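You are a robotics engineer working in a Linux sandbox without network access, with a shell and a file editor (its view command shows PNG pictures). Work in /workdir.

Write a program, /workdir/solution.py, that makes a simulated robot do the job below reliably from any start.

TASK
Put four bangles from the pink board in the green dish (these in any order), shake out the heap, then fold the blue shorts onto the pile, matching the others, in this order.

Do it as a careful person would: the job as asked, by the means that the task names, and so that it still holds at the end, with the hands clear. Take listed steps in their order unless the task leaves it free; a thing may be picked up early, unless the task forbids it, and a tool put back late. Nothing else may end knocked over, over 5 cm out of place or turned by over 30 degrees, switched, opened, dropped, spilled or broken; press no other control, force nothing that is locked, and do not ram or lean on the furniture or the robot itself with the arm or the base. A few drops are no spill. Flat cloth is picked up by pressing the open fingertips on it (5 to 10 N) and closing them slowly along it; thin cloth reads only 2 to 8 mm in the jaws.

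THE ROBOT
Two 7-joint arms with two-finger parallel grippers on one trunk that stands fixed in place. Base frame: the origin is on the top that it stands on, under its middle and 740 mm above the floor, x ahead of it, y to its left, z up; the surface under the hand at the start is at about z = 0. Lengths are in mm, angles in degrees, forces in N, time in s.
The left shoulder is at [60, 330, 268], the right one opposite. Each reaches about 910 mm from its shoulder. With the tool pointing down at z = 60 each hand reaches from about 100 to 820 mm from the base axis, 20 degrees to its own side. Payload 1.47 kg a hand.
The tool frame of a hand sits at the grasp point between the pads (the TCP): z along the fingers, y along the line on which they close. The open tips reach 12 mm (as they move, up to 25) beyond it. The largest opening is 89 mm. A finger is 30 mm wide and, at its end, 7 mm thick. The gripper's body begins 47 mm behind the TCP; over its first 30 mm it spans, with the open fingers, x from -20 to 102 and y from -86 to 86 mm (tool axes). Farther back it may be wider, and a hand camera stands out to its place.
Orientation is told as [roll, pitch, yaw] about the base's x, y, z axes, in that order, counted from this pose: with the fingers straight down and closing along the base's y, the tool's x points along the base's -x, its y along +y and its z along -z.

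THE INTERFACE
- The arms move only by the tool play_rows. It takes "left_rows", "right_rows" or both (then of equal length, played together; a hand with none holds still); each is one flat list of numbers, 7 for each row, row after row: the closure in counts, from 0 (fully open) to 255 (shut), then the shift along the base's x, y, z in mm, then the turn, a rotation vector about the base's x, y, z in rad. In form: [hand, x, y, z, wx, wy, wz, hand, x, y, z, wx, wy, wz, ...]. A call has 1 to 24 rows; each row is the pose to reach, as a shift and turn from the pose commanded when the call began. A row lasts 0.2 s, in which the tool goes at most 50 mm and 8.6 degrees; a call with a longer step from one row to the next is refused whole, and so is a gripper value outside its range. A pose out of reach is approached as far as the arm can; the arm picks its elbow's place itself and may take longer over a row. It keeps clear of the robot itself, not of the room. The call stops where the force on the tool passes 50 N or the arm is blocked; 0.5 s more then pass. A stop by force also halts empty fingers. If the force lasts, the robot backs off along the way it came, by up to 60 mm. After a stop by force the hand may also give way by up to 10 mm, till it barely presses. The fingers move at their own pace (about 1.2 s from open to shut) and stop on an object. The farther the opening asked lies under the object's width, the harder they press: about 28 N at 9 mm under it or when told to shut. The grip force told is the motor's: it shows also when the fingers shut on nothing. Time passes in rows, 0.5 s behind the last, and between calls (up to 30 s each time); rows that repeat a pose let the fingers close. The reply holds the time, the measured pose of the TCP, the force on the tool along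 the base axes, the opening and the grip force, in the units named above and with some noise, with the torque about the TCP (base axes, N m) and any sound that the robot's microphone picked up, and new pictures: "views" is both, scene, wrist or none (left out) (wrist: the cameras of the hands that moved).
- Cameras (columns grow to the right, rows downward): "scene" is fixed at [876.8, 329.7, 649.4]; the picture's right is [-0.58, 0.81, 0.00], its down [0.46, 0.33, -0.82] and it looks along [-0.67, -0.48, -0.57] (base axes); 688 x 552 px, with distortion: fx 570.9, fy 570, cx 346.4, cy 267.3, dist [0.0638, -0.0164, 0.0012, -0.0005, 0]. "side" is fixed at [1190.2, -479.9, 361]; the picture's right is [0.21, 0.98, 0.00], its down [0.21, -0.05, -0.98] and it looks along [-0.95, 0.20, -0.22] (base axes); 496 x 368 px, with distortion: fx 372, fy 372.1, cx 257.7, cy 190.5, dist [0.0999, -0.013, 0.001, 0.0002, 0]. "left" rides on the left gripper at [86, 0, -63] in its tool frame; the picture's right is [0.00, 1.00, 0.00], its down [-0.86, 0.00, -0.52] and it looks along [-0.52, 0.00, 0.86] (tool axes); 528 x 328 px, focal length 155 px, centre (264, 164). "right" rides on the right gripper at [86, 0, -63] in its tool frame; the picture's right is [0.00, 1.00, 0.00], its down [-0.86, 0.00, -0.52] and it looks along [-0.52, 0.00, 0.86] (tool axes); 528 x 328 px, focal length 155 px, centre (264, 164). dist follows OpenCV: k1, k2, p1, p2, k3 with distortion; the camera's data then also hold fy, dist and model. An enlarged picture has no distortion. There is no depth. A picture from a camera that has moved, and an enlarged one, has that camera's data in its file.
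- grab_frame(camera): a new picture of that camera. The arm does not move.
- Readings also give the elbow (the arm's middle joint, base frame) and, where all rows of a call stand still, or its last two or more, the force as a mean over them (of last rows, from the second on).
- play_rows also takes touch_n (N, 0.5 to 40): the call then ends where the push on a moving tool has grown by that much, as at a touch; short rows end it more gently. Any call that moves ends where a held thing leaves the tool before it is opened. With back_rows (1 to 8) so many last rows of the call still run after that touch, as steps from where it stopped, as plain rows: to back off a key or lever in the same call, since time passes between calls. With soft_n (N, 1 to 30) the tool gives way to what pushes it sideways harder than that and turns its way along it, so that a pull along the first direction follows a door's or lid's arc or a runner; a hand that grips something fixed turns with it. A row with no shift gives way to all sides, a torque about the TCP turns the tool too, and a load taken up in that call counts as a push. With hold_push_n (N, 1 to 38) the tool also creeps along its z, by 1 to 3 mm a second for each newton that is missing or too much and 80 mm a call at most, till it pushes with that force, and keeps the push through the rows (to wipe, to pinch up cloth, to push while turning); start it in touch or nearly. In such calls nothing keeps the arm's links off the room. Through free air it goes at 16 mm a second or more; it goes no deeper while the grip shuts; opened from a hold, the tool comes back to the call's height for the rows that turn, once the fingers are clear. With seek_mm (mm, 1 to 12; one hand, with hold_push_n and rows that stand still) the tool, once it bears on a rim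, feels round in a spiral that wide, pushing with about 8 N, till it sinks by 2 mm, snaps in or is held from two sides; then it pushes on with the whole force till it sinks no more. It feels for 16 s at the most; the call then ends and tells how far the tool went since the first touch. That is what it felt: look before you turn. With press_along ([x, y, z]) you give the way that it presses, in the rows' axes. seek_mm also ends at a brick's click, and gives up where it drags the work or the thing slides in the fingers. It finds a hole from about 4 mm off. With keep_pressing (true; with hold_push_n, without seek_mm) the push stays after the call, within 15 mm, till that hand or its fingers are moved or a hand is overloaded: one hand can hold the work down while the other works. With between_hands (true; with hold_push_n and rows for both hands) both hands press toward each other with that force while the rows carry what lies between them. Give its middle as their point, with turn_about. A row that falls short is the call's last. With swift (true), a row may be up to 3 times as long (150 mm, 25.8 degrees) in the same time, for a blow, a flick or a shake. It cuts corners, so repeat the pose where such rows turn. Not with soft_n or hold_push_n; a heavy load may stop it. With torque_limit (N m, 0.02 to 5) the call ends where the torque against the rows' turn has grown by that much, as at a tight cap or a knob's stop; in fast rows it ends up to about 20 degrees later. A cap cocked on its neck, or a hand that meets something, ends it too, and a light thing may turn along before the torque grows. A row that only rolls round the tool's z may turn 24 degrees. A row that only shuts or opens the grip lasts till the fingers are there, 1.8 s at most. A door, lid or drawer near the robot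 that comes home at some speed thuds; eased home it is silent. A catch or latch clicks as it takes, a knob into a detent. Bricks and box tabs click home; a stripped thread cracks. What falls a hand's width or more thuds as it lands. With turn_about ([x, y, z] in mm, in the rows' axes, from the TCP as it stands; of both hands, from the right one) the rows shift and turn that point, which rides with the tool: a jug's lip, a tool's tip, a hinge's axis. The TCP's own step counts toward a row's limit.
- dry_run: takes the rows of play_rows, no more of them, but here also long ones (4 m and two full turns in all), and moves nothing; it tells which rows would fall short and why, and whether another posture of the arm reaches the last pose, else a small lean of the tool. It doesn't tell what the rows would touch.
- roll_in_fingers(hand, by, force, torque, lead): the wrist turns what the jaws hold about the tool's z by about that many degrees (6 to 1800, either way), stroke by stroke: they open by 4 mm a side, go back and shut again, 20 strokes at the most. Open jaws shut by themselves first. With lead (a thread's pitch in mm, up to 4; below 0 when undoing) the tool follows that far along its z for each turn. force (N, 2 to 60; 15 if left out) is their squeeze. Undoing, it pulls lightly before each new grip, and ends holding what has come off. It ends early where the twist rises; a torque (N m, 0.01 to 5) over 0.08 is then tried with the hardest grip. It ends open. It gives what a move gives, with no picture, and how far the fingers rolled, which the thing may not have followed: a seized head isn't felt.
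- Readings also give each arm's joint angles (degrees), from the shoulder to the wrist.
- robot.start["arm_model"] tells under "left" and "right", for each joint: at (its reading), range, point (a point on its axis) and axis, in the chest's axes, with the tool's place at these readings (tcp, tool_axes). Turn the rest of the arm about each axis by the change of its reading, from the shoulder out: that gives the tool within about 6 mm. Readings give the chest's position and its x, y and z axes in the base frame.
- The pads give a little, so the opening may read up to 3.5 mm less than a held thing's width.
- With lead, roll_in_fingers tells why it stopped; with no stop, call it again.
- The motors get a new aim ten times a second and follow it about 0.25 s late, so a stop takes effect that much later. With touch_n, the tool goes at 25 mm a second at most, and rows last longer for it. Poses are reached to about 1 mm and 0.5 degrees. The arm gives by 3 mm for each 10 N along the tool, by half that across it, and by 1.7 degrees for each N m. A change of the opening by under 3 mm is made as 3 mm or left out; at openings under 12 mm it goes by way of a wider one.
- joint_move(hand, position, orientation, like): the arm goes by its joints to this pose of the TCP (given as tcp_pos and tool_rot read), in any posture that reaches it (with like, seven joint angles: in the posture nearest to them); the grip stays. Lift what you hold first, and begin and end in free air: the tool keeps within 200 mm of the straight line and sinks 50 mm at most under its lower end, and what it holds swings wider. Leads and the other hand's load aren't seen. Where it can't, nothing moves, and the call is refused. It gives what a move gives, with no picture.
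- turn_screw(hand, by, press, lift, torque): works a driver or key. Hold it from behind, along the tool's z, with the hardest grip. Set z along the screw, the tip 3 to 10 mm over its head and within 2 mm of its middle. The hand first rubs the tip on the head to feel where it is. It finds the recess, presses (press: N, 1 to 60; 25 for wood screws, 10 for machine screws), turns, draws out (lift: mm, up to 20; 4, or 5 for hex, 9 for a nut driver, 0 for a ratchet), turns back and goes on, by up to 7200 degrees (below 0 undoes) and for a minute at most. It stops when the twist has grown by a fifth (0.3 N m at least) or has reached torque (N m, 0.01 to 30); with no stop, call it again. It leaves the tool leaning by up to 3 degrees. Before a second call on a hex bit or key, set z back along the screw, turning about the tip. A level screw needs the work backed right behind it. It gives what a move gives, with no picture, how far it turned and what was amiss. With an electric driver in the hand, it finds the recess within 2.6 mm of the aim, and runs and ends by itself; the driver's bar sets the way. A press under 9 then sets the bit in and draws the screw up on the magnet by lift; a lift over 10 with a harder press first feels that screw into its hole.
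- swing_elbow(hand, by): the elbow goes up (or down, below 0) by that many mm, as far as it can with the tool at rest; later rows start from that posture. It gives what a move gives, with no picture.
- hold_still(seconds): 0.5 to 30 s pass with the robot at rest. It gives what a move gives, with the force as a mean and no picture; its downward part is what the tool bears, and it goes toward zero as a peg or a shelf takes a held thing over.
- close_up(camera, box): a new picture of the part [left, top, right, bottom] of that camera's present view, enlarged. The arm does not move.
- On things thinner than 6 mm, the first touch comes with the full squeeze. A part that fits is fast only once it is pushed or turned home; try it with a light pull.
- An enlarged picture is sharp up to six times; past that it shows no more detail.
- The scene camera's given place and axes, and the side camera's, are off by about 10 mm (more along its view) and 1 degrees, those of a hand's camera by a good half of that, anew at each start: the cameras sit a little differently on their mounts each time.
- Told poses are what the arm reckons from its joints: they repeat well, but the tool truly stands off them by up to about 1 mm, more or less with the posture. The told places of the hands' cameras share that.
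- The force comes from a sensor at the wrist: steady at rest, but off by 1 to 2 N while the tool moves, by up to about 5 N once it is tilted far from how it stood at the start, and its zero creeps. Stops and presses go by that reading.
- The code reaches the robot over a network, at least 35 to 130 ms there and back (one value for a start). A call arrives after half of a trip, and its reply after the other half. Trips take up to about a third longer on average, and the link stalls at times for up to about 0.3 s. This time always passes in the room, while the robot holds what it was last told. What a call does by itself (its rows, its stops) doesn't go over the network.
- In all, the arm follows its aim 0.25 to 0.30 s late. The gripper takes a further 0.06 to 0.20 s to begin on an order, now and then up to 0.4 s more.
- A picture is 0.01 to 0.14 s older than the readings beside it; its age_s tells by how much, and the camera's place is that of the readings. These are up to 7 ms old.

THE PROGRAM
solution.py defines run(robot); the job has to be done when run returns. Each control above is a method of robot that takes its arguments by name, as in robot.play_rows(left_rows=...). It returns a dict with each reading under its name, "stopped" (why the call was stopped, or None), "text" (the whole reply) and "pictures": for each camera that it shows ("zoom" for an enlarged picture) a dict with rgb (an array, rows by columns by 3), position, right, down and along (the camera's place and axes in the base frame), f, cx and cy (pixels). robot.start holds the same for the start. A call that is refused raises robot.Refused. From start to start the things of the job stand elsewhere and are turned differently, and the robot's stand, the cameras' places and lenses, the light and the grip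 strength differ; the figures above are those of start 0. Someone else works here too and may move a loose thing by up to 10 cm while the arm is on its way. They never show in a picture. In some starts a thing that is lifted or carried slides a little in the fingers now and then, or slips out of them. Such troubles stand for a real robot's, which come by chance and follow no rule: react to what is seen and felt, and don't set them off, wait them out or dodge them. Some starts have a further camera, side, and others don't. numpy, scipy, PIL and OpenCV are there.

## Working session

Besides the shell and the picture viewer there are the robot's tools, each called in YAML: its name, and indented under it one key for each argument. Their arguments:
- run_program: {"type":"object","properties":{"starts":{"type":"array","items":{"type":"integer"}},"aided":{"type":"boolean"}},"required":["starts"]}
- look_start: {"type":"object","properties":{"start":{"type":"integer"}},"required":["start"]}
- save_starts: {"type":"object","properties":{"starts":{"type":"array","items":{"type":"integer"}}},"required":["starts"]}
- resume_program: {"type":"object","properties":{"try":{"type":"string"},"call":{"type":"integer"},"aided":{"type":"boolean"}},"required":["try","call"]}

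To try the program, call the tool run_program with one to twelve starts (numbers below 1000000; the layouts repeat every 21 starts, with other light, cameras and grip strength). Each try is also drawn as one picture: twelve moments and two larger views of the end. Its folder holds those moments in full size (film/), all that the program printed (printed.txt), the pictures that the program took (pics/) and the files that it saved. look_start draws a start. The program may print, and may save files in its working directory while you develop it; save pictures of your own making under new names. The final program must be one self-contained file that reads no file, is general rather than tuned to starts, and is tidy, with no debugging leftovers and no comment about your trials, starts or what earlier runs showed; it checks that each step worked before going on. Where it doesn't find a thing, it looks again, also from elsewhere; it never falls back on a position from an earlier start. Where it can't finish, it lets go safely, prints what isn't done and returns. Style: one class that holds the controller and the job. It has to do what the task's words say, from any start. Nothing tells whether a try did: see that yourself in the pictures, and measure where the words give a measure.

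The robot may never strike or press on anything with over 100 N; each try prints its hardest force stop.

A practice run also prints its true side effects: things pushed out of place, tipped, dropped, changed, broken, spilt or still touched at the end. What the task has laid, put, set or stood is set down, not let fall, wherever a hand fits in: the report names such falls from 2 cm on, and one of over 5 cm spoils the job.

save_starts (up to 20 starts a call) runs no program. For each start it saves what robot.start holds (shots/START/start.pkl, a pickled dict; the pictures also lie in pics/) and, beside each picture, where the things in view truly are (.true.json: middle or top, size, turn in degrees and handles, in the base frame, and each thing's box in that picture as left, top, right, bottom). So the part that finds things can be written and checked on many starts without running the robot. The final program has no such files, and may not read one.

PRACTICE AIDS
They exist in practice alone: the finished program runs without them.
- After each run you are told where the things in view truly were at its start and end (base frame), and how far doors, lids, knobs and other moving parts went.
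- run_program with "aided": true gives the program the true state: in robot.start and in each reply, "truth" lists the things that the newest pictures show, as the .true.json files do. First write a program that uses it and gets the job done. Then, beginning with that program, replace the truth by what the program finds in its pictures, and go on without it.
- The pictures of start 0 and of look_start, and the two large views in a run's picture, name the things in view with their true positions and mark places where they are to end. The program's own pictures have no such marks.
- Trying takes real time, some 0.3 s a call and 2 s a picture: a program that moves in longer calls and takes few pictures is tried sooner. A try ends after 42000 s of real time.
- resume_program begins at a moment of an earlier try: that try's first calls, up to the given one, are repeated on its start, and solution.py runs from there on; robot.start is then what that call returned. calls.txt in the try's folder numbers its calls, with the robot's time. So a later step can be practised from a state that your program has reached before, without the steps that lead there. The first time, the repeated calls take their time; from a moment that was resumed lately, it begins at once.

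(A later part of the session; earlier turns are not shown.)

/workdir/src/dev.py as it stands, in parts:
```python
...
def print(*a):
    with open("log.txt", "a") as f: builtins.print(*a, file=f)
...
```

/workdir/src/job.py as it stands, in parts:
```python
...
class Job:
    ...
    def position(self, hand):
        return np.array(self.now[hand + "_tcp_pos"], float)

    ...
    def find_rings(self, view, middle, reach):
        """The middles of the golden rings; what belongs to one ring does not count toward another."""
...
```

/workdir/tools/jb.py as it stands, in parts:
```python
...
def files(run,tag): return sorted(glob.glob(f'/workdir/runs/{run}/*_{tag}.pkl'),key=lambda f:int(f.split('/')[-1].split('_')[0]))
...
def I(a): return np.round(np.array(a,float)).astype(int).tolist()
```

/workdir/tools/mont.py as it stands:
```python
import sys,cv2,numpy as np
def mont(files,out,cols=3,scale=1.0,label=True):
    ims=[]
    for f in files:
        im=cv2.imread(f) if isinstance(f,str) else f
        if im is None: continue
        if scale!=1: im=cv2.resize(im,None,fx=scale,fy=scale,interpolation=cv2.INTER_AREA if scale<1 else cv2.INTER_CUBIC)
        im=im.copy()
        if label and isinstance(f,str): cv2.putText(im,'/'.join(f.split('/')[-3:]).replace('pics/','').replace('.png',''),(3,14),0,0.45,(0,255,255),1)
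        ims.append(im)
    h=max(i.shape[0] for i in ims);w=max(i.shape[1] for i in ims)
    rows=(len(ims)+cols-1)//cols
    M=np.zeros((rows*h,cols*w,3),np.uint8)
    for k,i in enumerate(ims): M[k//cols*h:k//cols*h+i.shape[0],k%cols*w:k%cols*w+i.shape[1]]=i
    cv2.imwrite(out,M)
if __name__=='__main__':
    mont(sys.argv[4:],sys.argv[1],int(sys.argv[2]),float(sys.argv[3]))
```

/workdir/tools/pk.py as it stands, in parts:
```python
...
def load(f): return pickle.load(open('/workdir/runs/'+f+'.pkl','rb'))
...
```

```bash
cd /workdir; sed -n 830,1280p src/job.py
```

```text
                spot = tip + (1 + BITE / 2) * along + 22 * down
                bearing = heading(spot[:2] - SHOULDER["right"])
                spin = np.clip(wrap(heading(-down), bearing + 180), bearing + 10, bearing + 350)
                handed = np.sign(np.cross(down, along)[2])
                if handed == sighted and apart(spot, point) < 15:
                    likeness += 1.6
                if likeness > 1.0 and self.untried(spot):
                    ends.append((likeness, spot, spin, handed))
        return [end[1:] for end in sorted(ends, key=lambda end: -end[0])]

    def untried(self, point):
        """Whether a point is away from where the shorts, as they lie now, were let go or pinched in vain."""
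        return all(apart(point, other) > 45 for other in self.tried)

    def pick_corner(self, ends):
        """Pinch one of the waistband's ends with the right hand; give its handedness, or 0 if none will do."""
        for spot, spin, handed in [end for end in ends if self.within_reach(end[0])][:3]:
            for _ in range(3):
                self.travel("right", at(spot, 150 + self.ground(spot)), spin)
                grips = [end for end in self.waist_ends([spot], 300, handed) if self.within_reach(end[0])]
                if not grips:
                    break
                expected, (spot, spin, handed) = spot, grips[0]
                if apart(spot, expected) < 15:
                    self.tried.append(spot)
                    self.pinch({"right": (spot, tool(spin))}, BITE, 20, inward=6 * handed * unit(spin - 90))
                    return handed
        return 0

    def draw_out(self, ends, outline):
        """Slide the shorts outward if an end of the waistband lies too near the right arm's foot."""
        foot, spots = at(SHOULDER["right"], 0), self.inner_spots(outline)
        for end, _, _ in ends:
            if apart(end, foot) < 225 and end[1] < foot[1] - 80 and spots:
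                spot = min(spots, key=lambda spot: apart(spot, end))
                self.slide(spot, heading(spot - foot) + 150, spot + (0, -90, 0))
                return

    def inner_spots(self, outline):
        """Places a little inside the outline of the shorts which the right hand can reach."""
        middle = outline.mean(axis=0)
        spots = [point + inset * unit(heading(middle - point)) for point in outline[::10] for inset in (32, 70)]
        return [spot for spot in spots if self.within_reach(spot) and self.depth(spot, outline) > 20]

    def take_back(self, outline):
        """Pinch the waistband's end where it was last laid; give its handedness, or 0 if it is not there."""
        (place, angle, handed), self.laid_end = self.laid_end, None
        inward = unit(angle + handed * 90)
        tips = [tip for tip in outline[self.corners(outline, 10, 130)[0]] if apart(tip, place) < 60]
        if not tips:
            return 0
        spot = min(tips, key=lambda tip: tip @ inward) + 22 * unit(angle) + (16 + 4 * handed) * inward
        lean = np.clip((240 - apart(spot, SHOULDER["right"])) / 2.5, 0, 25)
        self.travel("right", at(spot, 200), 180 + angle, lean, 180 + angle)
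        self.pinch({"right": (spot, tool(180 + angle, lean, 180 + angle))}, BITE, 30, inward=6 * inward)
        return handed

    def pick_tip(self, outline):
        """Pinch the tip farthest from where the shorts were let go: what hung lowest is a corner."""
        middle = outline.mean(axis=0)
        away = self.tried[0] if self.tried else middle
        grips = []
        for index in self.corners(outline, 18, 155)[0]:
            around = np.roll(outline, -index, axis=0)
            inward = unit(heading(around[np.arange(-45, 46)].mean(axis=0) - around[0]))
            spot = around[0] + 26 * inward
            if self.within_reach(spot) and self.untried(spot) and self.depth(spot, outline) > 10:
                grips.append((spot, inward))
        spot, inward = max(grips, key=lambda grip: apart(grip[0], away), default=(middle, unit(0)))
        spin = wrap(heading(inward), heading(spot[:2] - SHOULDER["right"]) + 165, 180)
        self.tried.append(spot)
        self.travel("right", at(spot, 220), spin)
        self.pinch({"right": (spot, tool(spin))}, BITE, 40, inward=8 * inward)

    def lift(self, middle):
        """Draw the shorts straight up from where they lie, so that they come to hang uncurled."""
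        bearing = heading(middle[:2] - SHOULDER["right"])
        above = at(SHOULDER["right"], 620 + self.ground(middle))
        above += np.clip(apart(middle, above), 350, 430) * unit(bearing)
        self.tried = []
        self.shift("right", 125 * UP + 30 * unit(heading(middle - self.position("right"))))
        spin = np.clip(self.spin("right"), bearing + 10, bearing + 350)
        self.move("right", above, tool(spin, 25, bearing), step=40, rest=3)
        if bearing > 10:
            spin -= bearing
            self.move("right", at(HANGER, 690), tool(spin, 25, 0), step=40, rest=2)
            self.by_joints("right", at(HANGER, 690), spin, tool(spin, 25, 0))
        self.require_hold("right")

    def hang(self, spin):
        """Bring the hanging shorts in front of the left hand, and turn them to spin."""
        self.follow(self.turning_way("right", HANGER, spin, 25, 0), step=40)
        self.now = self.robot.hold_still(seconds=2.5)
        self.require_hold("right")

    def look_for_free_corner(self):
        self.opening["left"] = OPEN
        views = []
        for place, lean, toward in (((560, -245, 220), 100, -100), ((480, -180, 220), 100, -100),
                                    ((380, -170, 220), 100, -90)):
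            self.move("left", place, tool(toward + 180, lean, toward), rest=1)
            views.append(self.view("left"))
        return self.find_free_corner(views)

    def take_free_corner(self, handed):
        """Sight the waistband's other end from the side, turn it toward the left hand and take it.

        After a miss the hand reaches deeper, and allows for the cloth lagging behind the turn.
        """
        spins = [150 + handed * turn for turn in (-45, 10, 65, -100)]
        spin, misses = spins.pop(0), 0
        for _ in range(8):
            self.hang(spin)
            corner = self.look_for_free_corner()
            if corner is None:
                if not spins:
                    break
                spin = spins.pop(0)
                continue
            top = self.position("right")
            outward = wrap(heading(corner - top), 158)
            if abs(outward - 158) > 26:
                spin = np.clip(wrap(spin + 158 - outward, 180), 40, 325)
                continue
            self.hang(max(spin + 110 - outward, 0))
            corner = at(top + apart(corner, top) * unit(110 + 12 * misses), corner[2])
            ahead, reach = unit(-78), 10 + 6 * misses
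            self.follow([{"left": (corner + s * ahead + z * UP, tool(102, 108, -78))}
                         for s, z in ((-75, -30), (reach, -30), (reach, 15))], step=30, rest=1)
            self.shut(["left"])
            if self.holds("left"):
                return
            self.jaws(["left"], OPEN)
            self.shift("left", -120 * ahead)
            misses += 1
            if misses > 3:
                break
        raise RuntimeError("the waistband's other end was not caught")

    def stretch_and_shake(self):
        """Draw the waistband taut between the hands and shake the shorts out."""
        if self.spin("right") < 30:
            self.hang(45)
        self.follow([{"left": ((420, -280, 530), tool(90, 50, -90)),
                      "right": ((420, -566, 530), tool(180, 30, -30))}], step=40)
        while self.force("right")[1] - self.force("left")[1] < 5:
            self.require_hold(*HANDS)
            if self.span() > WAIST + 30:
                raise RuntimeError("the hands do not hold the waistband's ends")
            self.shift("right", np.array([0, -12, 0]))
        if self.span() < WAIST - 88:
            raise RuntimeError("the hands do not hold the waistband's ends")
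        poses = self.poses(HANDS)
        self.play([{hand: (p + [x, 0, z], r) for hand, (p, r) in poses.items()}
                   for x, z in ((35, 0), (-35, -35)) * 3 + ((0, 0), (0, 0))], swift=True)
        self.require_hold(*HANDS)

    def span(self):
        return float(np.linalg.norm(self.position("left") - self.position("right")))

    def lay_open(self):
        """Hang the shorts beyond the table's edge and draw them over it, waist first, past the dish."""
        angle = np.clip((self.dish[0][1] - 50) / 7, -7, -2)
        span = self.span() - 4
        end = np.array([188.0, -488.0, 0.0])

        def line(ahead, z, turned, left, right):
            middle = at(end + ahead * unit(angle) + span / 2 * unit(angle + 90), z)
            across = span / 2 * unit(turned + 90)
            return {"left": (middle + across, tool(*left)), "right": (middle - across, tool(*right))}

        out = (110, 65, -50), (180, 35, -20)
        self.follow([line(462, 500, 0, *out)], step=40, rest=2)
        self.require_hold(*HANDS)
        last = line(0, 42, angle, (90, 18, -70), (180 + angle, 15, 165))
        if self.clearance(last["left"][0], []) < 45:
            last["left"][0][2] += PILE_TOP
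        self.follow([line(482, 200, 0, *out), line(255, 130, angle, (100, 38, -65), (185, 10, 0)), last],
                    step=40)
        self.require_hold(*HANDS)
        self.laid_end = end + (-25, -15, 0), angle, 1
        self.jaws(HANDS, 50.0)
        self.follow([{"left": (self.position("left") + [10, 45, 130], None),
                      "right": (self.position("right") + [50, -20, 150], None)}])
        self.stand_by()

    def spread_out(self, handed):
        """Shake out the hanging shorts and lay them open; a corner that the left hand loses is taken anew."""
        for retries in (2, 1, 0):
            self.take_free_corner(handed)
            try:
                self.stretch_and_shake()
                return self.lay_open()
            except self.troubles as trouble:
                if not (retries and self.holds("right")):
                    raise
                print("with the waistband:", trouble)
            self.let_go("left")
            self.park()

    def let_go(self, hand):
        self.jaws([hand], 50.0)
        self.move(hand, at(self.position(hand), max(self.position(hand)[2], 200)))

    def stand_by(self):
        self.opening["left"] = OPEN
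        self.travel("left", (350, 130, 280), 150, rest=0)

    def park(self):
        """Put the left hand out of the way, by its joints, so that its elbow does not swing out."""
        place = (330, 330, 380)
        self.opening["left"] = OPEN
        if apart(self.position("left"), place) > 20 or abs(self.now["left_joint angles"][2]) > 10:
            self.by_joints("left", place, 60, tool(60))
            self.travel("left", place, 60, rest=0)

    def halve(self, waist, angle, shape):
        """Lift the shorts by the waistband's middle and both legs' inner seams, and lay them halved."""
        level, middle, gap = self.between_legs(shape, min(RISE + 115, TABLE_FRONT - 24 - waist[0]))
        legs = waist + level * unit(angle) + middle * unit(angle + 90)
        right, left = self.sides(shape, 40)
        band = (waist + max(30, 228 - waist[0]) * unit(angle)
                + np.clip((left - right) / 2 + 5, 0, 25) * unit(angle + 90))
        rotation = tool(180 + angle)
        self.opening.update(left=70.0, right=88.0)
        self.travel("right", at(legs, 130), 180 + angle, rest=0)
        self.close_gap(legs, rotation, gap)
        self.shift("right", 80 * UP)
        self.by_joints("right", (330, -660, 250), 180, rotation)
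        self.move("left", at(band + [30, 120, 0], 130), rotation)
        self.pinch({"left": (band, rotation)}, 70.0)
        self.move("left", at(band, 40), tool(180 + angle, 24, angle - 90), step=20)
        self.move("right", at(legs, 130))
        self.pinch({"right": (legs, rotation)}, 88.0)
        length = apart(band, legs)

        def ridge(y, z, turned, left, right):
            point = np.array([232.0, y, z])
            return {"left": (point, tool(180 + turned, left, turned - 90)),
                    "right": (point + length * unit(turned), tool(180 + turned, right, turned + 90))}

        self.follow([ridge(band[1] + 30, 180, angle, 25, 0), ridge(-170, 370, 0, 20, 0)], step=30, rest=2)
        self.require_hold(*HANDS)
        self.follow([ridge(-90, 310, 0, 15, 0), ridge(-215, 165, -3, 20, 15), ridge(-355, 62, -6, 30, 40)],
                    step=25)
        self.require_hold(*HANDS)
        self.jaws(HANDS, 30.0)
        self.follow([{"left": (self.position("left") + [0, 35, 45], None),
                      "right": (self.position("right") + [0, -50, 40], None)},
                     {"left": (self.position("left") + [30, 200, 120], None),
                      "right": (self.position("right") + [0, -60, 200], None)}], step=30)
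        self.stand_by()

    def close_gap(self, point, rotation, gap):
        """Draw the two legs together with a stroke of the right hand's fingers."""
        self.touch("right", point, rotation)
        self.jaws(["right"], max(80 - gap, 16), hold_push_n=6, press_along=[0, 0, -1])
        self.jaws(["right"], self.opening["right"] + 4)
        self.move("right", at(point, 70))
        self.opening["right"] = 88.0

    def slide_aside(self):
        """Slide the halved shorts off the board, on which a pinch misses layers; measure them there."""
        goal = np.array([440.0, -528.0, 0.0])
        for _ in range(3):
            fold, angle, *widths = self.look_halved()
            if apart(fold, goal) < 35:
                return fold, angle, *widths
            self.slide(fold - 25 * unit(angle) + 28 * unit(angle + 90), 90 + angle, goal + [-25, 28, 0], -angle)
        raise RuntimeError("the halved shorts do not slide")

    def fold_onto_pile(self, fold, angle, width, widest):
        """Lift the halved shorts by the line of the cross fold and lay them on the pile.

        The line is skewed a little, so that the legs fan out to the pile's width. The waistband
        comes down behind the pile and is drawn onto it, which smooths its corners.
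        """
        inset, skew = 25.0, -np.clip((310 - widest) / 6.2, 1.5, 6.5)
        short = 23 - 4.5 * skew
        start = fold - short * unit(angle) + inset * unit(angle + 90)
        angle += skew
        spots = {"left": start + (width - inset - 48) * unit(angle + 90), "right": start}
        turns = {"left": tool(90 + angle, 22, angle - 90), "right": tool(90 + angle)}
        self.opening.update(left=85.0, right=85.0)
        self.travel("right", at(start, 160), 90 + angle, rest=0)
        self.move("left", at(spots["left"], 130), turns["left"])
        self.pinch({hand: (spot, turns[hand]) for hand, spot in spots.items()}, 85.0,
                   least=7.0, inward=9 * unit(angle - 90))
        span = self.span() - 3

        def line(point, z, turned, lean):
            leant = tool(90 + turned, lean, 180 + turned)
            return {"left": (at(point + span * unit(turned + 90), z), leant), "right": (at(point, z), leant)}

        self.follow([line(start + [-30, 60, 0], 130, angle, 0), line((350, -300, 0), 355, angle, 0)], step=35)
        self.require_hold(*HANDS)
        corner, angle = self.pile
        ahead, turned = unit(angle), angle + skew
        front = corner + (inset + 16 + max(276 - widest, 0) / 2) * unit(angle + 90) - (short - 10) * ahead
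        rear = front - min(PILE_LENGTH - 10 - short, front[0] - 100) * ahead
        room = next(s for s in range(0, 200, 5) if apart(rear + s * ahead, SHOULDER["right"]) > 152)
        rear, askew = rear + room * ahead, turned + np.degrees(room / span)
        self.follow([line(rear + 110 * ahead, 360, turned, 25)], step=35)
        self.follow([line(rear, 340, askew, 50)], step=20, rest=5)
        self.require_hold(*HANDS)
        self.follow([line(rear, 278, askew, 50), line(front - 68 * ahead, 105, turned, 55),
                     line(front, 70, turned, 55)], step=25, rest=1)
        self.laid_end = corner + (10 - PILE_LENGTH) * ahead + WAIST / 2 * unit(angle + 90), angle, -1
        self.jaws(HANDS, 36.0)
        self.follow([{hand: (self.position(hand) + s * ahead + z * UP, None) for hand in HANDS}
                     for s, z in ((55, 25), (60, 140))], step=20)
        self.park()

    def smooth_waistband(self):
        """Press down the waistband's free end, which may stand up after the fold."""
        corner, angle = self.pile
        spot = corner + (35 - PILE_LENGTH) * unit(angle) + (WAIST / 2 - 22) * unit(angle + 90)
        self.opening["right"] = 30.0
        self.travel("right", at(spot, 170), 180 + angle)
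        self.move("right", at(spot, 120), rest=1)
        self.move("right", at(spot, 50), step=10, touch_n=3)
        self.play([self.poses(["right"])] * 8, hold_push_n=8, press_along=[0, 0, -1])
        self.move("right", at(spot, 170), step=20)

    def look_at_pile(self):
        corner, angle = self.pile or (np.array([380.0, -130.0, 0.0]), 0.0)
        return self.overlook(corner - 120 * unit(angle) + 140 * unit(angle + 90), 380, size=620)

    def put_down(self):
        """Lay out on the table what a hand still holds up of the shorts, and let go."""
        raised = [hand for hand in HANDS if self.holds(hand) and self.position(hand)[2] > 110]
        for hand in HANDS:
            if hand not in raised[-1:]:
                self.let_go(hand)
        if raised == ["left"]:
            self.travel("right", (380, -720, 300), 150)
            self.follow([{"left": (place, tool(90, lean, -90))} for place, lean in
                         (((480, -300, 560), 60), ((540, -400, 420), 55), ((300, -330, 90), 35))], step=40)
        else:
            self.park()
        if "right" in raised:
            self.move("right", at(self.position("right"), max(self.position("right")[2], 450)), step=40)
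            self.travel("right", (540, -340, 690), 150, 35, 0, rest=5)
            self.follow([{"right": (place, tool(*turn))} for place, turn in (
                ((400, -490, 380), (135, 18, -20)), ((190, -620, 120), (115,)), ((-20, -745, 45), (95,)))],
                step=40)
        for hand in raised[-1:]:
            self.tried = [self.position(hand)]
            self.jaws([hand], 50.0)
            self.shift(hand, 150 * UP)
        self.park()

    def pick_up(self):
        """Lift the shorts by an end of the waistband, laying them out anew till one shows."""
        while self.now["time"] < PATIENCE:
            for look in range(2):
                outline = self.find_shorts()
                middle = (outline.min(axis=0) + outline.max(axis=0)) / 2
                handed = self.laid_end and self.take_back(outline)
                if not handed:
                    ends = self.waist_ends(outline[self.corners(outline, 18, 140)[0]], 240)
                    handed = self.pick_corner(ends)
                if handed:
                    self.lift(middle)
                    return handed
                if look == 0:
                    self.draw_out(ends, outline)
            self.pick_tip(outline)
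            self.lift(middle)
            self.put_down()
        raise RuntimeError("no end of the waistband shows")

    def look_open(self):
        lying = self.measure_open(self.overlook((390, -340), 420, size=800))
        if lying is None:
            raise RuntimeError("the shorts do not lie open")
        return lying

    def look_halved(self):
        halved = self.measure_halved(self.overlook((390, -370), 380, size=640))
        if halved is None:
            raise RuntimeError("the halves do not lie together")
        return halved

    def fold_once(self):
        self.spread_out(self.pick_up())
        lying = self.look_open()
        self.laid_end = None
        self.halve(*lying)
        halved = self.slide_aside()
        self.locate_pile([self.look_at_pile()])
        self.fold_onto_pile(*halved)
        self.smooth_waistband()
        edges = self.measure_folded(self.look_at_pile())
        if edges is None or edges.max() > 22 or np.abs([*edges, edges[:2].sum(), edges[2:].sum()]).max() > 28:
            raise RuntimeError("the fold does not match the pile")

    def fold_shorts(self):
        if self.pile is None:
            self.locate_pile([self.look_at_pile()])
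        if self.pile is None:
            raise RuntimeError("the pile is not in sight")
        for attempt in range(ATTEMPTS):
            try:
                if attempt:
                    self.put_down()
                return self.fold_once()
            except self.troubles as trouble:
                print("with the shorts:", trouble)
            if self.now["time"] > PATIENCE:
                break
        raise RuntimeError("no attempt at the shorts came out right")

    # The whole job

    def release(self, hand):
        """Lower what a hand holds until it rests, let go and rise."""
        if self.holds(hand):
            self.move(hand, at(self.position(hand), 30), step=10, touch_n=3)
        self.jaws([hand], 30.0)
        self.move(hand, at(self.position(hand), max(self.position(hand)[2], 140)))

    def give_up(self):
        """Lay down whatever is held and leave both hands open and clear."""
        laying = [self.put_down] if len(self.stored) >= BANGLES else []
        for step in laying + [partial(self.release, hand) for hand in HANDS]:
            try:
                step()
            except self.troubles as trouble:
                print("while letting go:", trouble)

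    def run(self):
        undone = ["putting the bangles in the dish", "folding the shorts onto the pile"]
        try:
            self.view("left")
            self.park()
            for step in (self.store_bangles, self.fold_shorts):
                step()
                undone.pop(0)
        except self.troubles as trouble:
            self.give_up()
            print(f"Not done: {' and '.join(undone)} ({trouble}).")
        else:
            print("The bangles are in the dish and the shorts lie folded on the pile.")


def run(robot):
    Job(robot).run()
```

```bash
cd /workdir; cat runs/075_start1/log.txt | cut -c1-220 | head -120; ls runs/075_start1; cat runs/075_start1/printed.txt | tail
```

```text
  joint_move left [50, -4, 5, 98, 0, 86, -125] -> [2, -39, -1, 125, -1, 94, -119] None
  joint_move left [2, -39, -1, 125, -1, 94, -119] -> [2, -39, -1, 125, -1, 94, -119] None
  joint_move right [-69, -21, 45, 120, 15, 75, 150] -> [26, -40, -1, 142, -13, 70, 59] None
  joint_move right [26, -40, 0, 142, -13, 70, 59] -> [55, -18, 5, 113, -9, 76, 51] None
  mount [ 2.8 -3.5 11.3 -0.3 -0.5 -0.2] cpu 1.0
  joint_move right [59, -8, -35, 128, 9, 51, -61] -> [25, 14, 26, 116, -10, 38, 7] None
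  dish [0, -2] stored []
  rings err [[-1, 1], [1, 3], [0, 2], [1, -1]] pile err ([-1, 2], np.float64(0.5))
  joint_move right [25, 14, 26, 116, -10, 38, 6] -> [37, 22, 1, 109, -1, 49, 84] None
   jaws (0.0,) at [485, 1, 38] 30.3
TAKE [37, -136] True
  opening #25 t=34 | r p[482, 63, 80] f[0, 0, 0] g8.5/28 q[41, 30, 2, 101, -1, 48, 90]
DROPPED t=37 dish [471, 159] [[27, -87, 31], [-47, -220, 15], [82, -262, 13], [-50, -137, 15]]
with a bangle: test drop
  opening #28 t=37 | r p[481, 63, 180] f[0, 0, 0] g29.6/0 q[41, 23, 2, 95, -1, 62, 90]
  dish [0, -1] stored []
   jaws (0.0,) at [444, 5, 38] 30.0
TAKE [-51, -135] True
   jaws (20.0,) at [485, 172, 41] 8.1
  dish [0, -2] stored [[35, 33]]
   jaws (0.0,) at [442, -82, 38] 30.0
TAKE [-47, -216] True
   jaws (20.0,) at [458, 171, 41] 7.8
  dish [0, -2] stored [[34, 33], [-32, 32]]
   jaws (0.0,) at [536, -86, 39] 30.0
TAKE [83, -261] True
   jaws (20.0,) at [485, 143, 69] 8.5
  dish [0, -1] stored [[30, -30], [34, 32], [-32, 31], [38, -66]]
TAKE [38, -66] False
LEVELLED t=128 dish [471, 159] [[14, -37, 19], [34, 39, 19], [-30, 30, 19], [21, 3, 37]]
  dish [0, -1] stored [[37, 42], [15, -42], [-32, 31], [28, 4]]
  joint_move right [30, 14, 21, 115, -8, 38, 6] -> [50, 65, 4, 36, -3, 79, 52] None
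TAKE [37, 42] False
LEVELLED t=147 dish [471, 159] [[14, -37, 19], [33, 39, 19], [-30, 30, 19], [21, 3, 37]]
  dish [0, -1] stored [[36, 41], [15, -42], [-31, 31], [28, 4]]
   jaws (0.0,) at [495, 223, 42] 30.3
TAKE [36, 41] True
with a bangle: the dish is not where it was
  opening #131 t=169 | r p[494, 224, 43] f[-2, -1, 1] g11.5/28 q[52, 64, -1, 48, 1, 69, 51]
  dish [0, -1] stored [[24, 44], [15, -43], [-38, 26], [16, -9]]
   jaws (0.0,) at [486, 220, 42] 30.0
TAKE [24, 44] True
with a bangle: the dish is not where it was
  opening #149 t=196 | r p[482, 220, 42] f[-1, 0, 0] g12.6/28 q[52, 60, 0, 56, -1, 65, 52]
  dish [0, -1] stored [[16, -45], [15, 42], [-44, 22], [1, -12]]
TAKE [16, -45] False
LEVELLED t=221 dish [468, 153] [[15, -38, 19], [15, 40, 19], [-40, 22, 19], [-16, 1, 37]]
  dish [0, -2] stored [[17, -41], [15, 43], [-45, 24], [-22, -1]]
  joint_move right [18, 35, 32, 95, -22, 56, -124] -> [51, 42, 2, 77, -1, 61, 7] None
TAKE [17, -41] False
LEVELLED t=246 dish [468, 153] [[15, -38, 19], [14, 40, 19], [-40, 22, 19], [-16, 1, 37]]
  dish [0, -1] stored [[17, -41], [15, 43], [-45, 24], [-22, -2]]
  joint_move right [27, 33, 20, 95, -13, 55, -129] -> [52, 42, 0, 77, 0, 61, 6] None
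TAKE [17, -41] False
LEVELLED t=275 dish [468, 153] [[15, -38, 19], [14, 40, 19], [-40, 22, 19], [-16, 1, 37]]
  dish [0, -1] stored [[17, -41], [15, 43], [-45, 24], [-23, -2]]
TAKE [17, -41] False
LEVELLED t=296 dish [468, 153] [[15, -38, 19], [14, 40, 19], [-40, 22, 19], [-16, 1, 37]]
  dish [0, -1] stored [[17, -42], [15, 43], [-45, 24], [-23, -2]]
store_bangles #218 t=298 | l p[330, 330, 380] f[0, 0, 0] g88.8/0 q[2, -39, -1, 126, -1, 93, -119] | r p[424, 100, 170] f[0, 0, 0] g88.8/0 q[52, 12, -2, 116, 1, 38, -1]
The bangles are in the dish and the shorts lie folded on the pile.
FINAL t=298 dish [468, 153] [[15, -38, 19], [14, 40, 19], [-40, 22, 19], [-16, 1, 37]]
01_.pkl
02_survey.pkl
03_survey.pkl
04_survey.pkl
05_survey.pkl
06_survey.pkl
07_take_bangle.pkl
08_store_bangles.pkl
09_store_bangles.pkl
10_store_bangles.pkl
11_take_bangle.pkl
12_set_bangle.pkl
13_store_bangles.pkl
14_store_bangles.pkl
15_take_bangle.pkl
16_set_bangle.pkl
17_store_bangles.pkl
18_store_bangles.pkl
19_take_bangle.pkl
20_set_bangle.pkl
21_store_bangles.pkl
22_store_bangles.pkl
23_take_bangle.pkl
24_take_bangle.pkl
25_take_bangle.pkl
26_store_bangles.pkl
27_store_bangles.pkl
28_store_bangles.pkl
29_take_bangle.pkl
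30_take_bangle.pkl
31_store_bangles.pkl
32_store_bangles.pkl
33_store_bangles.pkl
34_take_bangle.pkl
35_set_bangle.pkl
36_store_bangles.pkl
37_store_bangles.pkl
38_take_bangle.pkl
39_take_bangle.pkl
40_set_bangle.pkl
41_store_bangles.pkl
42_store_bangles.pkl
43_take_bangle.pkl
44_take_bangle.pkl
45_store_bangles.pkl
46_store_bangles.pkl
47_store_bangles.pkl
48_take_bangle.pkl
49_take_bangle.pkl
50_take_bangle.pkl
51_store_bangles.pkl
52_store_bangles.pkl
53_store_bangles.pkl
54_take_bangle.pkl
55_take_bangle.pkl
56_take_bangle.pkl
57_store_bangles.pkl
58_store_bangles.pkl
59_store_bangles.pkl
60_take_bangle.pkl
61_store_bangles.pkl
62_store_bangles.pkl
63_store_bangles.pkl
64_.pkl
calls.txt
film
film.png
log.txt
pics
printed.txt
solution.py
```

View /workdir/runs/075_start1/film.png

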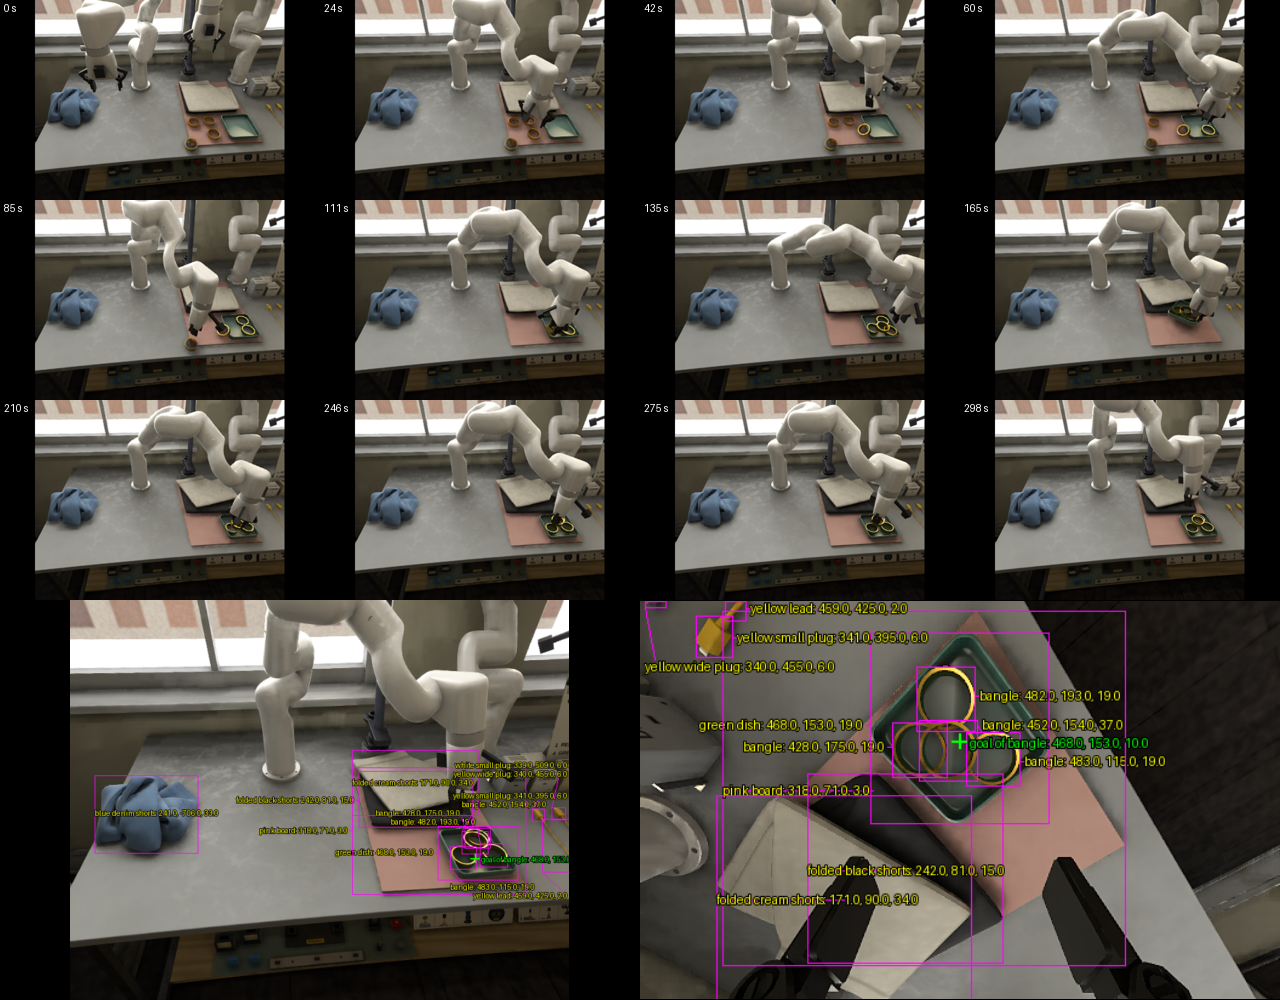

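```bash
cd /workdir; cat tools/jb.py; for s in 0 3 6 7 9 10 11; do echo "=== $s"; grep -E "DROPPED|TAKE|LEVELLED|FINAL|with a" runs/075_start$s/log.txt | cut -c1-200; done
```

```text
import sys,glob,pickle,cv2,numpy as np
sys.path[:0]=['/workdir/tools','/workdir/src']
from mont import mont
import job as J
from job import *
class R: start={}; Refused=KeyError
def files(run,tag): return sorted(glob.glob(f'/workdir/runs/{run}/*_{tag}.pkl'),key=lambda f:int(f.split('/')[-1].split('_')[0]))
def load(f):
    D=pickle.load(open(f,'rb'));j=Job(R);j.mount=D['mount'];j.white=D['white'];j.now=D['now'];j.pile=D.get('pile')
    v=j.balanced(D['pic'],D['cam']);t=[t for t in D['truth'] or [] if t['name'].startswith('blue')]
    return j,v,(t[0] if t else None),D
def show(im,txt='',gain=None):
    im=im[...,::-1];im=np.clip(im*(gain or 230/np.percentile(im,99)),0,255).astype('u1').copy();cv2.putText(im,txt,(3,12),0,.4,(0,255,255));return im
def I(a): return np.round(np.array(a,float)).astype(int).tolist()
=== 0
TAKE [-57, -132] True
DROPPED t=34 dish [488, 99] [[-10, -91, 29], [43, -271, 14], [42, -161, 15], [-58, -417, 9]]
with a bangle: test drop
TAKE [43, -159] True
TAKE [46, -271] True
TAKE [-57, -418] True
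TAKE [-10, -88] False
LEVELLED t=134 dish [488, 100] [[-13, -104, 15], [33, 30, 19], [-29, 33, 19], [28, -33, 19]]
TAKE [-14, -101] True
FINAL t=172 dish [488, 100] [[-33, -29, 19], [33, 30, 19], [-29, 33, 19], [28, -33, 19]]
=== 3
TAKE [-58, -133] True
TAKE [62, -141] True
DROPPED t=53 dish [482, 121] [[34, 30, 19], [-42, -93, 28], [45, -243, 15], [-56, -217, 15]]
with a bangle: test drop
TAKE [-57, -215] True
TAKE [44, -241] True
with a bangle: stopped in row 1 (right hand): the held thing left the tool; the commanded pose is now the measured one
TAKE [-47, -97] True
FINAL t=155 dish [483, 121] [[33, 30, 19], [-33, -29, 19], [-29, 33, 19], [30, -33, 19]]
=== 6
TAKE [84, -113] True
TAKE [-42, -138] True
TAKE [55, -218] True
DROPPED t=74 dish [479, 171] [[30, 33, 19], [-34, 30, 19], [-6, 23, 37], [-65, -444, 9]]
with a bangle: test drop
TAKE [-5, 25] False
LEVELLED t=89 dish [479, 171] [[30, 32, 19], [-34, 30, 19], [31, -17, 29], [-65, -444, 9]]
TAKE [-66, -446] True
TAKE [29, -22] False
LEVELLED t=141 dish [479, 171] [[35, 37, 19], [-34, 30, 19], [30, -21, 19], [-27, -32, 19]]
TAKE [29, -22] False
LEVELLED t=165 dish [479, 171] [[35, 37, 19], [-34, 30, 19], [30, -21, 19], [-27, -32, 19]]
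TAKE [30, -22] False
LEVELLED t=188 dish [479, 171] [[35, 37, 19], [-34, 30, 19], [30, -21, 19], [-27, -32, 19]]
TAKE [29, -23] False
LEVELLED t=212 dish [479, 171] [[35, 37, 19], [-34, 30, 19], [30, -21, 19], [-27, -32, 19]]
TAKE [29, -22] False
LEVELLED t=235 dish [479, 171] [[35, 37, 19], [-34, 30, 19], [30, -21, 19], [-27, -32, 19]]
TAKE [29, -22] False
LEVELLED t=258 dish [479, 171] [[35, 37, 19], [-34, 30, 19], [30, -21, 19], [-27, -32, 19]]
FINAL t=261 dish [479, 171] [[35, 37, 19], [-34, 30, 19], [30, -21, 19], [-27, -32, 19]]
=== 7
TAKE [46, -125] True
TAKE [-54, -133] True
TAKE [-52, -215] True
TAKE [57, -220] True
DROPPED t=91 dish [480, 144] [[34, 29, 19], [-28, 31, 19], [32, -34, 19], [69, -73, 30]]
with a bangle: test drop
TAKE [73, -55] False
LEVELLED t=129 dish [480, 144] [[34, 29, 19], [-28, 31, 19], [32, -34, 19], [99, -78, 13]]
TAKE [99, -76] True
FINAL t=165 dish [480, 144] [[34, 29, 19], [-29, 32, 19], [32, -34, 19], [-31, -30, 19]]
=== 9
TAKE [49, -134] False
LEVELLED t=36 dish [462, 159] [[26, -117, 15], [-37, -141, 15], [88, -258, 13], [56, -402, 9]]
TAKE [-38, -139] True
TAKE [89, -257] True
TAKE [58, -402] True
TAKE [25, -114] True
DROPPED t=127 dish [462, 159] [[11, -23, 32], [31, 36, 19], [-32, 31, 19], [36, -27, 19]]
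with a bangle: test drop
TAKE [13, -24] False
LEVELLED t=149 dish [462, 159] [[-23, -33, 19], [31, 36, 19], [-32, 31, 19], [36, -27, 19]]
FINAL t=150 dish [462, 159] [[-23, -33, 19], [31, 36, 19], [-32, 31, 19], [36, -27, 19]]
=== 10
TAKE [50, -124] False
LEVELLED t=34 dish [497, 123] [[20, -119, 15], [-50, -137, 15], [40, -224, 15], [-85, -434, 9]]
TAKE [-51, -136] True
TAKE [40, -221] True
TAKE [-84, -435] True
TAKE [19, -118] True
DROPPED t=125 dish [497, 123] [[-27, -50, 32], [33, 32, 19], [-29, 31, 19], [32, -31, 19]]
with a bangle: test drop
TAKE [-30, -55] False
LEVELLED t=147 dish [497, 123] [[-21, -37, 19], [33, 32, 19], [-29, 31, 19], [37, -29, 19]]
TAKE [-20, -41] False
LEVELLED t=167 dish [497, 123] [[-21, -37, 19], [33, 32, 19], [-29, 31, 19], [37, -29, 19]]
TAKE [-23, -41] False
LEVELLED t=182 dish [497, 123] [[-21, -37, 19], [33, 32, 19], [-29, 31, 19], [37, -29, 19]]
TAKE [-22, -41] False
LEVELLED t=201 dish [497, 123] [[-21, -37, 19], [33, 32, 19], [-29, 31, 19], [37, -29, 19]]
TAKE [-22, -41] False
LEVELLED t=221 dish [497, 123] [[-21, -37, 19], [33, 32, 19], [-29, 31, 19], [37, -29, 19]]
TAKE [-21, -41] False
LEVELLED t=240 dish [497, 123] [[-21, -37, 19], [33, 32, 19], [-29, 31, 19], [37, -29, 19]]
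FINAL t=243 dish [497, 123] [[-21, -37, 19], [33, 32, 19], [-29, 31, 19], [37, -29, 19]]
=== 11
TAKE [-41, -139] True
TAKE [87, -136] True
TAKE [90, -232] True
TAKE [2, -389] True
DROPPED t=93 dish [461, 50] [[31, 35, 19], [-31, 32, 19], [35, -26, 19], [-51, -85, 30]]
with a bangle: test drop
TAKE [-51, -88] False
LEVELLED t=129 dish [461, 50] [[31, 35, 19], [-31, 32, 19], [35, -26, 19], [-51, -77, 32]]
TAKE [-51, -78] False
LEVELLED t=164 dish [461, 50] [[31, 35, 19], [-31, 32, 19], [35, -26, 19], [-38, -105, 15]]
TAKE [-38, -103] True
FINAL t=200 dish [461, 50] [[31, 35, 19], [-31, 32, 19], [35, -26, 19], [-28, -31, 19]]
```

```bash
cd /workdir; for s in 9 10; do sed -n 5,16p runs/075_start$s/log.txt | cut -c1-200; done; echo; grep -E "jaws|TAKE|with a|opening" runs/075_start5/log.txt | cut -c1-160; echo; cat runs/075_start3/log.txt | cut -c1-160 | tail -32; python3 - <<'E'
import json,glob
for f in sorted(glob.glob('/workdir/shots/1/pics/*scene*.true.json')):
    for t in json.load(open(f)) if isinstance(json.load(open(f)),list) else json.load(open(f)).get('things',[]):
        if t['name'].startswith(('green','bangle','pink')): print(t)
E
```

```text
  mount [ 5.2 -4.1 13.9 -0.2 -0.2 -0.4] cpu 1.0
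  joint_move right [60, -8, -36, 128, 9, 51, -62] -> [24, 14, 28, 116, -10, 38, 7] None
  dish [1, 2] stored []
  rings err [[0, 4], [1, 5], [2, 3], [3, 2]] pile err ([-3, 2], np.float64(-0.0))
  joint_move right [24, 14, 28, 116, -10, 38, 8] -> [37, 23, 0, 108, 0, 49, 78] None
TAKE [49, -134] False
LEVELLED t=36 dish [462, 159] [[26, -117, 15], [-37, -141, 15], [88, -258, 13], [56, -402, 9]]
  dish [1, 2] stored []
  joint_move right [29, 14, 22, 115, -8, 38, 6] -> [58, 14, -16, 122, 5, 45, 33] None
   jaws (0.0,) at [427, -6, 37] 29.7
TAKE [-38, -139] True
   jaws (20.0,) at [476, 176, 42] 8.4
  mount [-5.7  4.  -5.  -0.3  0.2 -0.2] cpu 0.9
  joint_move right [60, -8, -36, 128, 9, 51, -62] -> [17, 13, 30, 117, -10, 38, 8] None
  dish [1, -1] stored []
  rings err [[2, 2], [0, 1], [2, 2], [2, -1]] pile err ([-2, 2], np.float64(-0.2))
  joint_move right [17, 13, 30, 117, -10, 38, 7] -> [33, 26, 1, 104, 0, 51, 80] None
TAKE [50, -124] False
LEVELLED t=34 dish [497, 123] [[20, -119, 15], [-50, -137, 15], [40, -224, 15], [-85, -434, 9]]
  dish [1, 0] stored []
  joint_move right [24, 13, 23, 116, -8, 38, 6] -> [53, 13, -17, 124, 5, 44, 34] None
   jaws (0.0,) at [446, -42, 37] 29.6
TAKE [-51, -136] True
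   jaws (20.0,) at [512, 137, 41] 8.3

   jaws (0.0,) at [497, 20, 37] 29.6
TAKE [39, -138] True
   jaws (20.0,) at [489, 192, 41] 8.2
   jaws (0.0,) at [447, 19, 36] 30.0
TAKE [-48, -137] True
   jaws (20.0,) at [461, 192, 40] 7.4
   jaws (0.0,) at [503, -27, 37] 29.6
TAKE [46, -220] True
  opening #59 t=71 | r p[489, 134, 79] f[0, 0, -1] g8.2/28 q[39, 41, 11, 85, -9, 55, 6]
with a bangle: test drop
  opening #62 t=74 | r p[489, 134, 179] f[0, 0, 0] g30.0/0 q[39, 35, 12, 77, -7, 69, 5]
TAKE [34, -58] False
TAKE [36, -41] False
   jaws (0.0,) at [517, 116, 42] 30.0
TAKE [36, -41] True
with a bangle: the dish is not where it was
  opening #110 t=152 | r p[519, 117, 43] f[0, -1, 0] g12.1/28 q[39, 46, 7, 81, -5, 53, -134]
   jaws (0.0,) at [526, 120, 40] 29.6
TAKE [43, -42] True
with a bangle: the dish is not where it was
  opening #126 t=184 | r p[528, 120, 45] f[0, -2, 0] g12.1/28 q[37, 48, 9, 78, -8, 55, -133]
   jaws (0.0,) at [535, 124, 40] 30.4
TAKE [43, -42] True
with a bangle: the dish is not where it was
  opening #142 t=216 | r p[535, 123, 45] f[2, 0, -3] g12.5/28 q[35, 50, 12, 75, -10, 57, -132]
   jaws (0.0,) at [544, 127, 41] 29.6
TAKE [43, -42] True
with a bangle: the dish is not where it was
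  opening #158 t=247 | l p[330, 330, 380] f[0, 0, 0] g88.9/0 q[2, -39, -1, 126, -1, 93, -119]
  opening #161 t=251 | r p[547, 125, 59] f[1, 0, 0] g0.0/23 q[33, 51, 15, 71, -13, 60, -132]

  opening #40 t=50 | r p[456, 15, 80] f[0, 0, 0] g7.7/27 q[43, 22, -2, 115, 2, 44, -2]
DROPPED t=53 dish [482, 121] [[34, 30, 19], [-42, -93, 28], [45, -243, 15], [-56, -217, 15]]
with a bangle: test drop
  opening #43 t=53 | r p[456, 15, 180] f[0, 0, 0] g29.7/0 q[43, 13, -2, 109, 1, 58, -2]
  dish [1, 1] stored [[37, 33]]
   jaws (0.0,) at [442, -117, 38] 29.7
TAKE [-57, -215] True
   jaws (20.0,) at [471, 137, 42] 7.7
  dish [2, 1] stored [[37, 33], [-30, 36]]
   jaws (0.0,) at [509, -103, 38] 29.7
TAKE [44, -241] True
   jaws (20.0,) at [497, 107, 43] 7.7
  dish [1, 1] stored [[34, -36], [37, 32], [-30, 36]]
  joint_move right [30, -40, -3, 142, -15, 71, 62] -> [56, -18, 5, 113, -10, 76, 52] None
  joint_move right [60, -8, -36, 128, 9, 51, -61] -> [46, 10, 1, 120, 0, 37, 0] None
  dish [1, 1] stored [[34, -36], [37, 33], [-30, 36]]
  rings err [[14, 59]] pile err ([-3, 3], np.float64(-0.5))
  STOP stopped in row 1 (right hand): the held thing left the tool; the commanded pose is now the measured one
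with a bangle: stopped in row 1 (right hand): the held thing left the tool; the commanded pose is now the measured one
  opening #95 t=112 | r p[467, 34, 64] f[0, 0, 0] g26.4/0 q[57, 27, -17, 111, 13, 43, 140]
  dish [0, 1] stored [[34, -35], [37, 33], [-30, 36]]
  joint_move right [27, -40, -1, 142, -13, 70, 60] -> [55, -18, 4, 113, -10, 76, 51] None
  joint_move right [59, -8, -36, 128, 9, 51, -62] -> [46, 10, 1, 119, 0, 37, 0] None
  dish [0, 1] stored [[34, -35], [37, 33], [-30, 36]]
  rings err [[9, 39]] pile err ([-3, 3], np.float64(-0.5))
   jaws (0.0,) at [459, 14, 38] 30.4
TAKE [-47, -97] True
   jaws (20.0,) at [469, 109, 42] 7.7
  dish [1, 1] stored [[34, -36], [37, 32], [-34, -32], [-30, 36]]
store_bangles #127 t=155 | l p[330, 330, 380] f[0, 0, 0] g88.9/0 q[2, -39, -1, 125, -1, 94, -119] | r p[437, 74, 170] f[0, 0, 0] g88.4/0 q[37, 10, 10, 119, -3, 
The bangles are in the dish and the shorts lie folded on the pile.
FINAL t=155 dish [483, 121] [[33, 30, 19], [-33, -29, 19], [-29, 33, 19], [30, -33, 19]]
{'name': 'bangle', 'centre': [553.0, -103.0, 13.0], 'size': [58.0, 57.0, 18.0], 'yaw': 87.0, 'tilt': 8, 'foot_top_z': [-2.0, 27.0], 'box': [413, 381, 448, 417]}
{'name': 'bangle', 'centre': [424.0, -61.0, 15.0], 'size': [58.0, 57.0, 18.0], 'yaw': -91.0, 'tilt': 0, 'foot_top_z': [6.0, 24.0], 'box': [421, 323, 453, 353]}
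{'name': 'bangle', 'centre': [507.0, 18.0, 15.0], 'size': [58.0, 57.0, 18.0], 'yaw': -91.0, 'tilt': 0, 'foot_top_z': [6.0, 24.0], 'box': [475, 354, 511, 388]}
{'name': 'bangle', 'centre': [421.0, 22.0, 15.0], 'size': [58.0, 57.0, 18.0], 'yaw': -91.0, 'tilt': 0, 'foot_top_z': [6.0, 24.0], 'box': [463, 320, 496, 349]}
{'name': 'pink board', 'centre': [318.0, 71.0, 3.0], 'size': [340.0, 480.0, 6.0], 'yaw': 89.0, 'tilt': 0, 'foot_top_z': [0.0, 6.0], 'box': [389, 225, 627, 406]}
{'name': 'green dish', 'centre': [471.0, 159.0, 19.0], 'size': [145.0, 145.0, 25.0], 'yaw': 89.0, 'tilt': 0, 'foot_top_z': [6.0, 31.0], 'box': [511, 313, 620, 387]}
```

```bash
cd /workdir; grep -h "jaws (20.0" runs/07[25]_start*/log.txt runs/06[238]_start*/log.txt | awk '{print $NF}' | sort -n | awk '{printf "%.0f\n",$1}' | uniq -c; grep -h "jaws (20.0" runs/07[25]_start*/log.txt runs/06[238]_start*/log.txt | sed 's/.*, \([0-9]*\)\].*/\1/' | sort -n | uniq -c;  grep -h "jaws (0.0" runs/07[25]_start*/log.txt runs/06[238]_start*/log.txt | sed 's/.*, \([0-9]*\)\].*/\1/' | sort -n | uniq -c
```

```text
      6 7
    162 8
      2 9
      5 40
     39 41
    106 42
      9 43
      1 46
      1 47
      3 48
      1 53
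      2 59
      1 61
      2 69
      1 30
      7 31
     25 32
      2 33
      5 36
     44 37
     93 38
      7 39
      2 40
      1 41
      3 42
```

```bash
cd /workdir; sed -n 14,45p runs/075_start9/calls.txt | cut -c1-230; ls runs/075_start9 | head -20; python3 - <<'E'
import sys; sys.path.insert(0,'tools')
from jb import *
for run in ('075_start9','075_start10'):
    for f in files(run,'take_bangle')[:4]+files(run,'survey')[:1]:
        j,v,t,D=load(f)
        print(f.split('/')[-1], I(j.position('right')), [I(t['centre']) for t in D['truth'] if t['name']=='bangle'], I(j.find_rings(v,(500,20),170)))
E
```

```text
14 18.4 s play_rows
15 18.4 s grab_frame
16 18.5 s close_up
17 21.9 s joint_move
18 22.9 s play_rows
19 23.0 s grab_frame
20 24.1 s play_rows
21 25.4 s play_rows
22 26.4 s play_rows
23 29.3 s play_rows
24 31.6 s play_rows
25 35.1 s play_rows
26 36.1 s play_rows
27 36.2 s grab_frame
28 37.6 s play_rows
29 37.6 s grab_frame
30 37.7 s close_up
31 39.3 s joint_move
32 40.4 s play_rows
33 40.4 s grab_frame
34 41.5 s play_rows
35 43.5 s play_rows
36 44.3 s play_rows
37 45.7 s play_rows
38 46.8 s play_rows
39 48.8 s play_rows
40 49.0 s grab_frame
41 49.8 s play_rows
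42 52.0 s play_rows
43 53.2 s play_rows
44 54.3 s play_rows
45 57.5 s play_rows
01_.pkl
02_survey.pkl
03_survey.pkl
04_survey.pkl
05_survey.pkl
06_survey.pkl
07_take_bangle.pkl
08_store_bangles.pkl
09_store_bangles.pkl
10_store_bangles.pkl
11_take_bangle.pkl
12_set_bangle.pkl
13_store_bangles.pkl
14_store_bangles.pkl
15_take_bangle.pkl
16_set_bangle.pkl
17_store_bangles.pkl
18_store_bangles.pkl
19_take_bangle.pkl
20_set_bangle.pkl
07_take_bangle.pkl [495, 7, 104] [[518, -243, 9], [425, 18, 15], [550, -99, 13], [511, 22, 15]] [[512, 25, 14], [424, 20, 14], [550, -97, 14]]
11_take_bangle.pkl [428, -5, 105] [[488, 42, 15], [425, 18, 15], [550, -99, 13], [518, -243, 9]] [[425, 20, 14], [489, 45, 14]]
15_take_bangle.pkl [573, -114, 104] [[488, 42, 15], [492, 194, 19], [550, -99, 13], [518, -243, 9]] [[485, 46, 14], [550, -97, 14], [500, 41, 14]]
19_take_bangle.pkl [501, -224, 105] [[488, 42, 15], [492, 194, 19], [430, 190, 19], [518, -243, 9]] []
02_survey.pkl [361, -236, 301] [[518, -243, 9], [425, 18, 15], [550, -99, 13], [511, 22, 15]] [[520, 39, 14], [430, 34, 14], [561, -88, 14]]
07_take_bangle.pkl [529, -20, 105] [[412, -311, 9], [447, -14, 15], [537, -101, 15], [546, -4, 15]] [[546, -4, 14], [536, -104, 14], [447, -16, 14]]
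11_take_bangle.pkl [447, -40, 105] [[517, 4, 15], [447, -14, 15], [537, -101, 15], [412, -311, 9]] [[447, -16, 14], [539, -104, 14], [518, 2, 14]]
15_take_bangle.pkl [558, -119, 105] [[517, 4, 15], [530, 155, 19], [537, -101, 15], [412, -311, 9]] [[516, 5, 14], [537, -102, 14]]
19_take_bangle.pkl [395, -293, 106] [[517, 4, 15], [530, 155, 19], [468, 154, 19], [412, -311, 9]] []
02_survey.pkl [361, -236, 300] [[412, -311, 9], [447, -14, 15], [537, -101, 15], [546, -4, 15]] [[548, -13, 14], [449, -23, 14], [539, -108, 14]]
```

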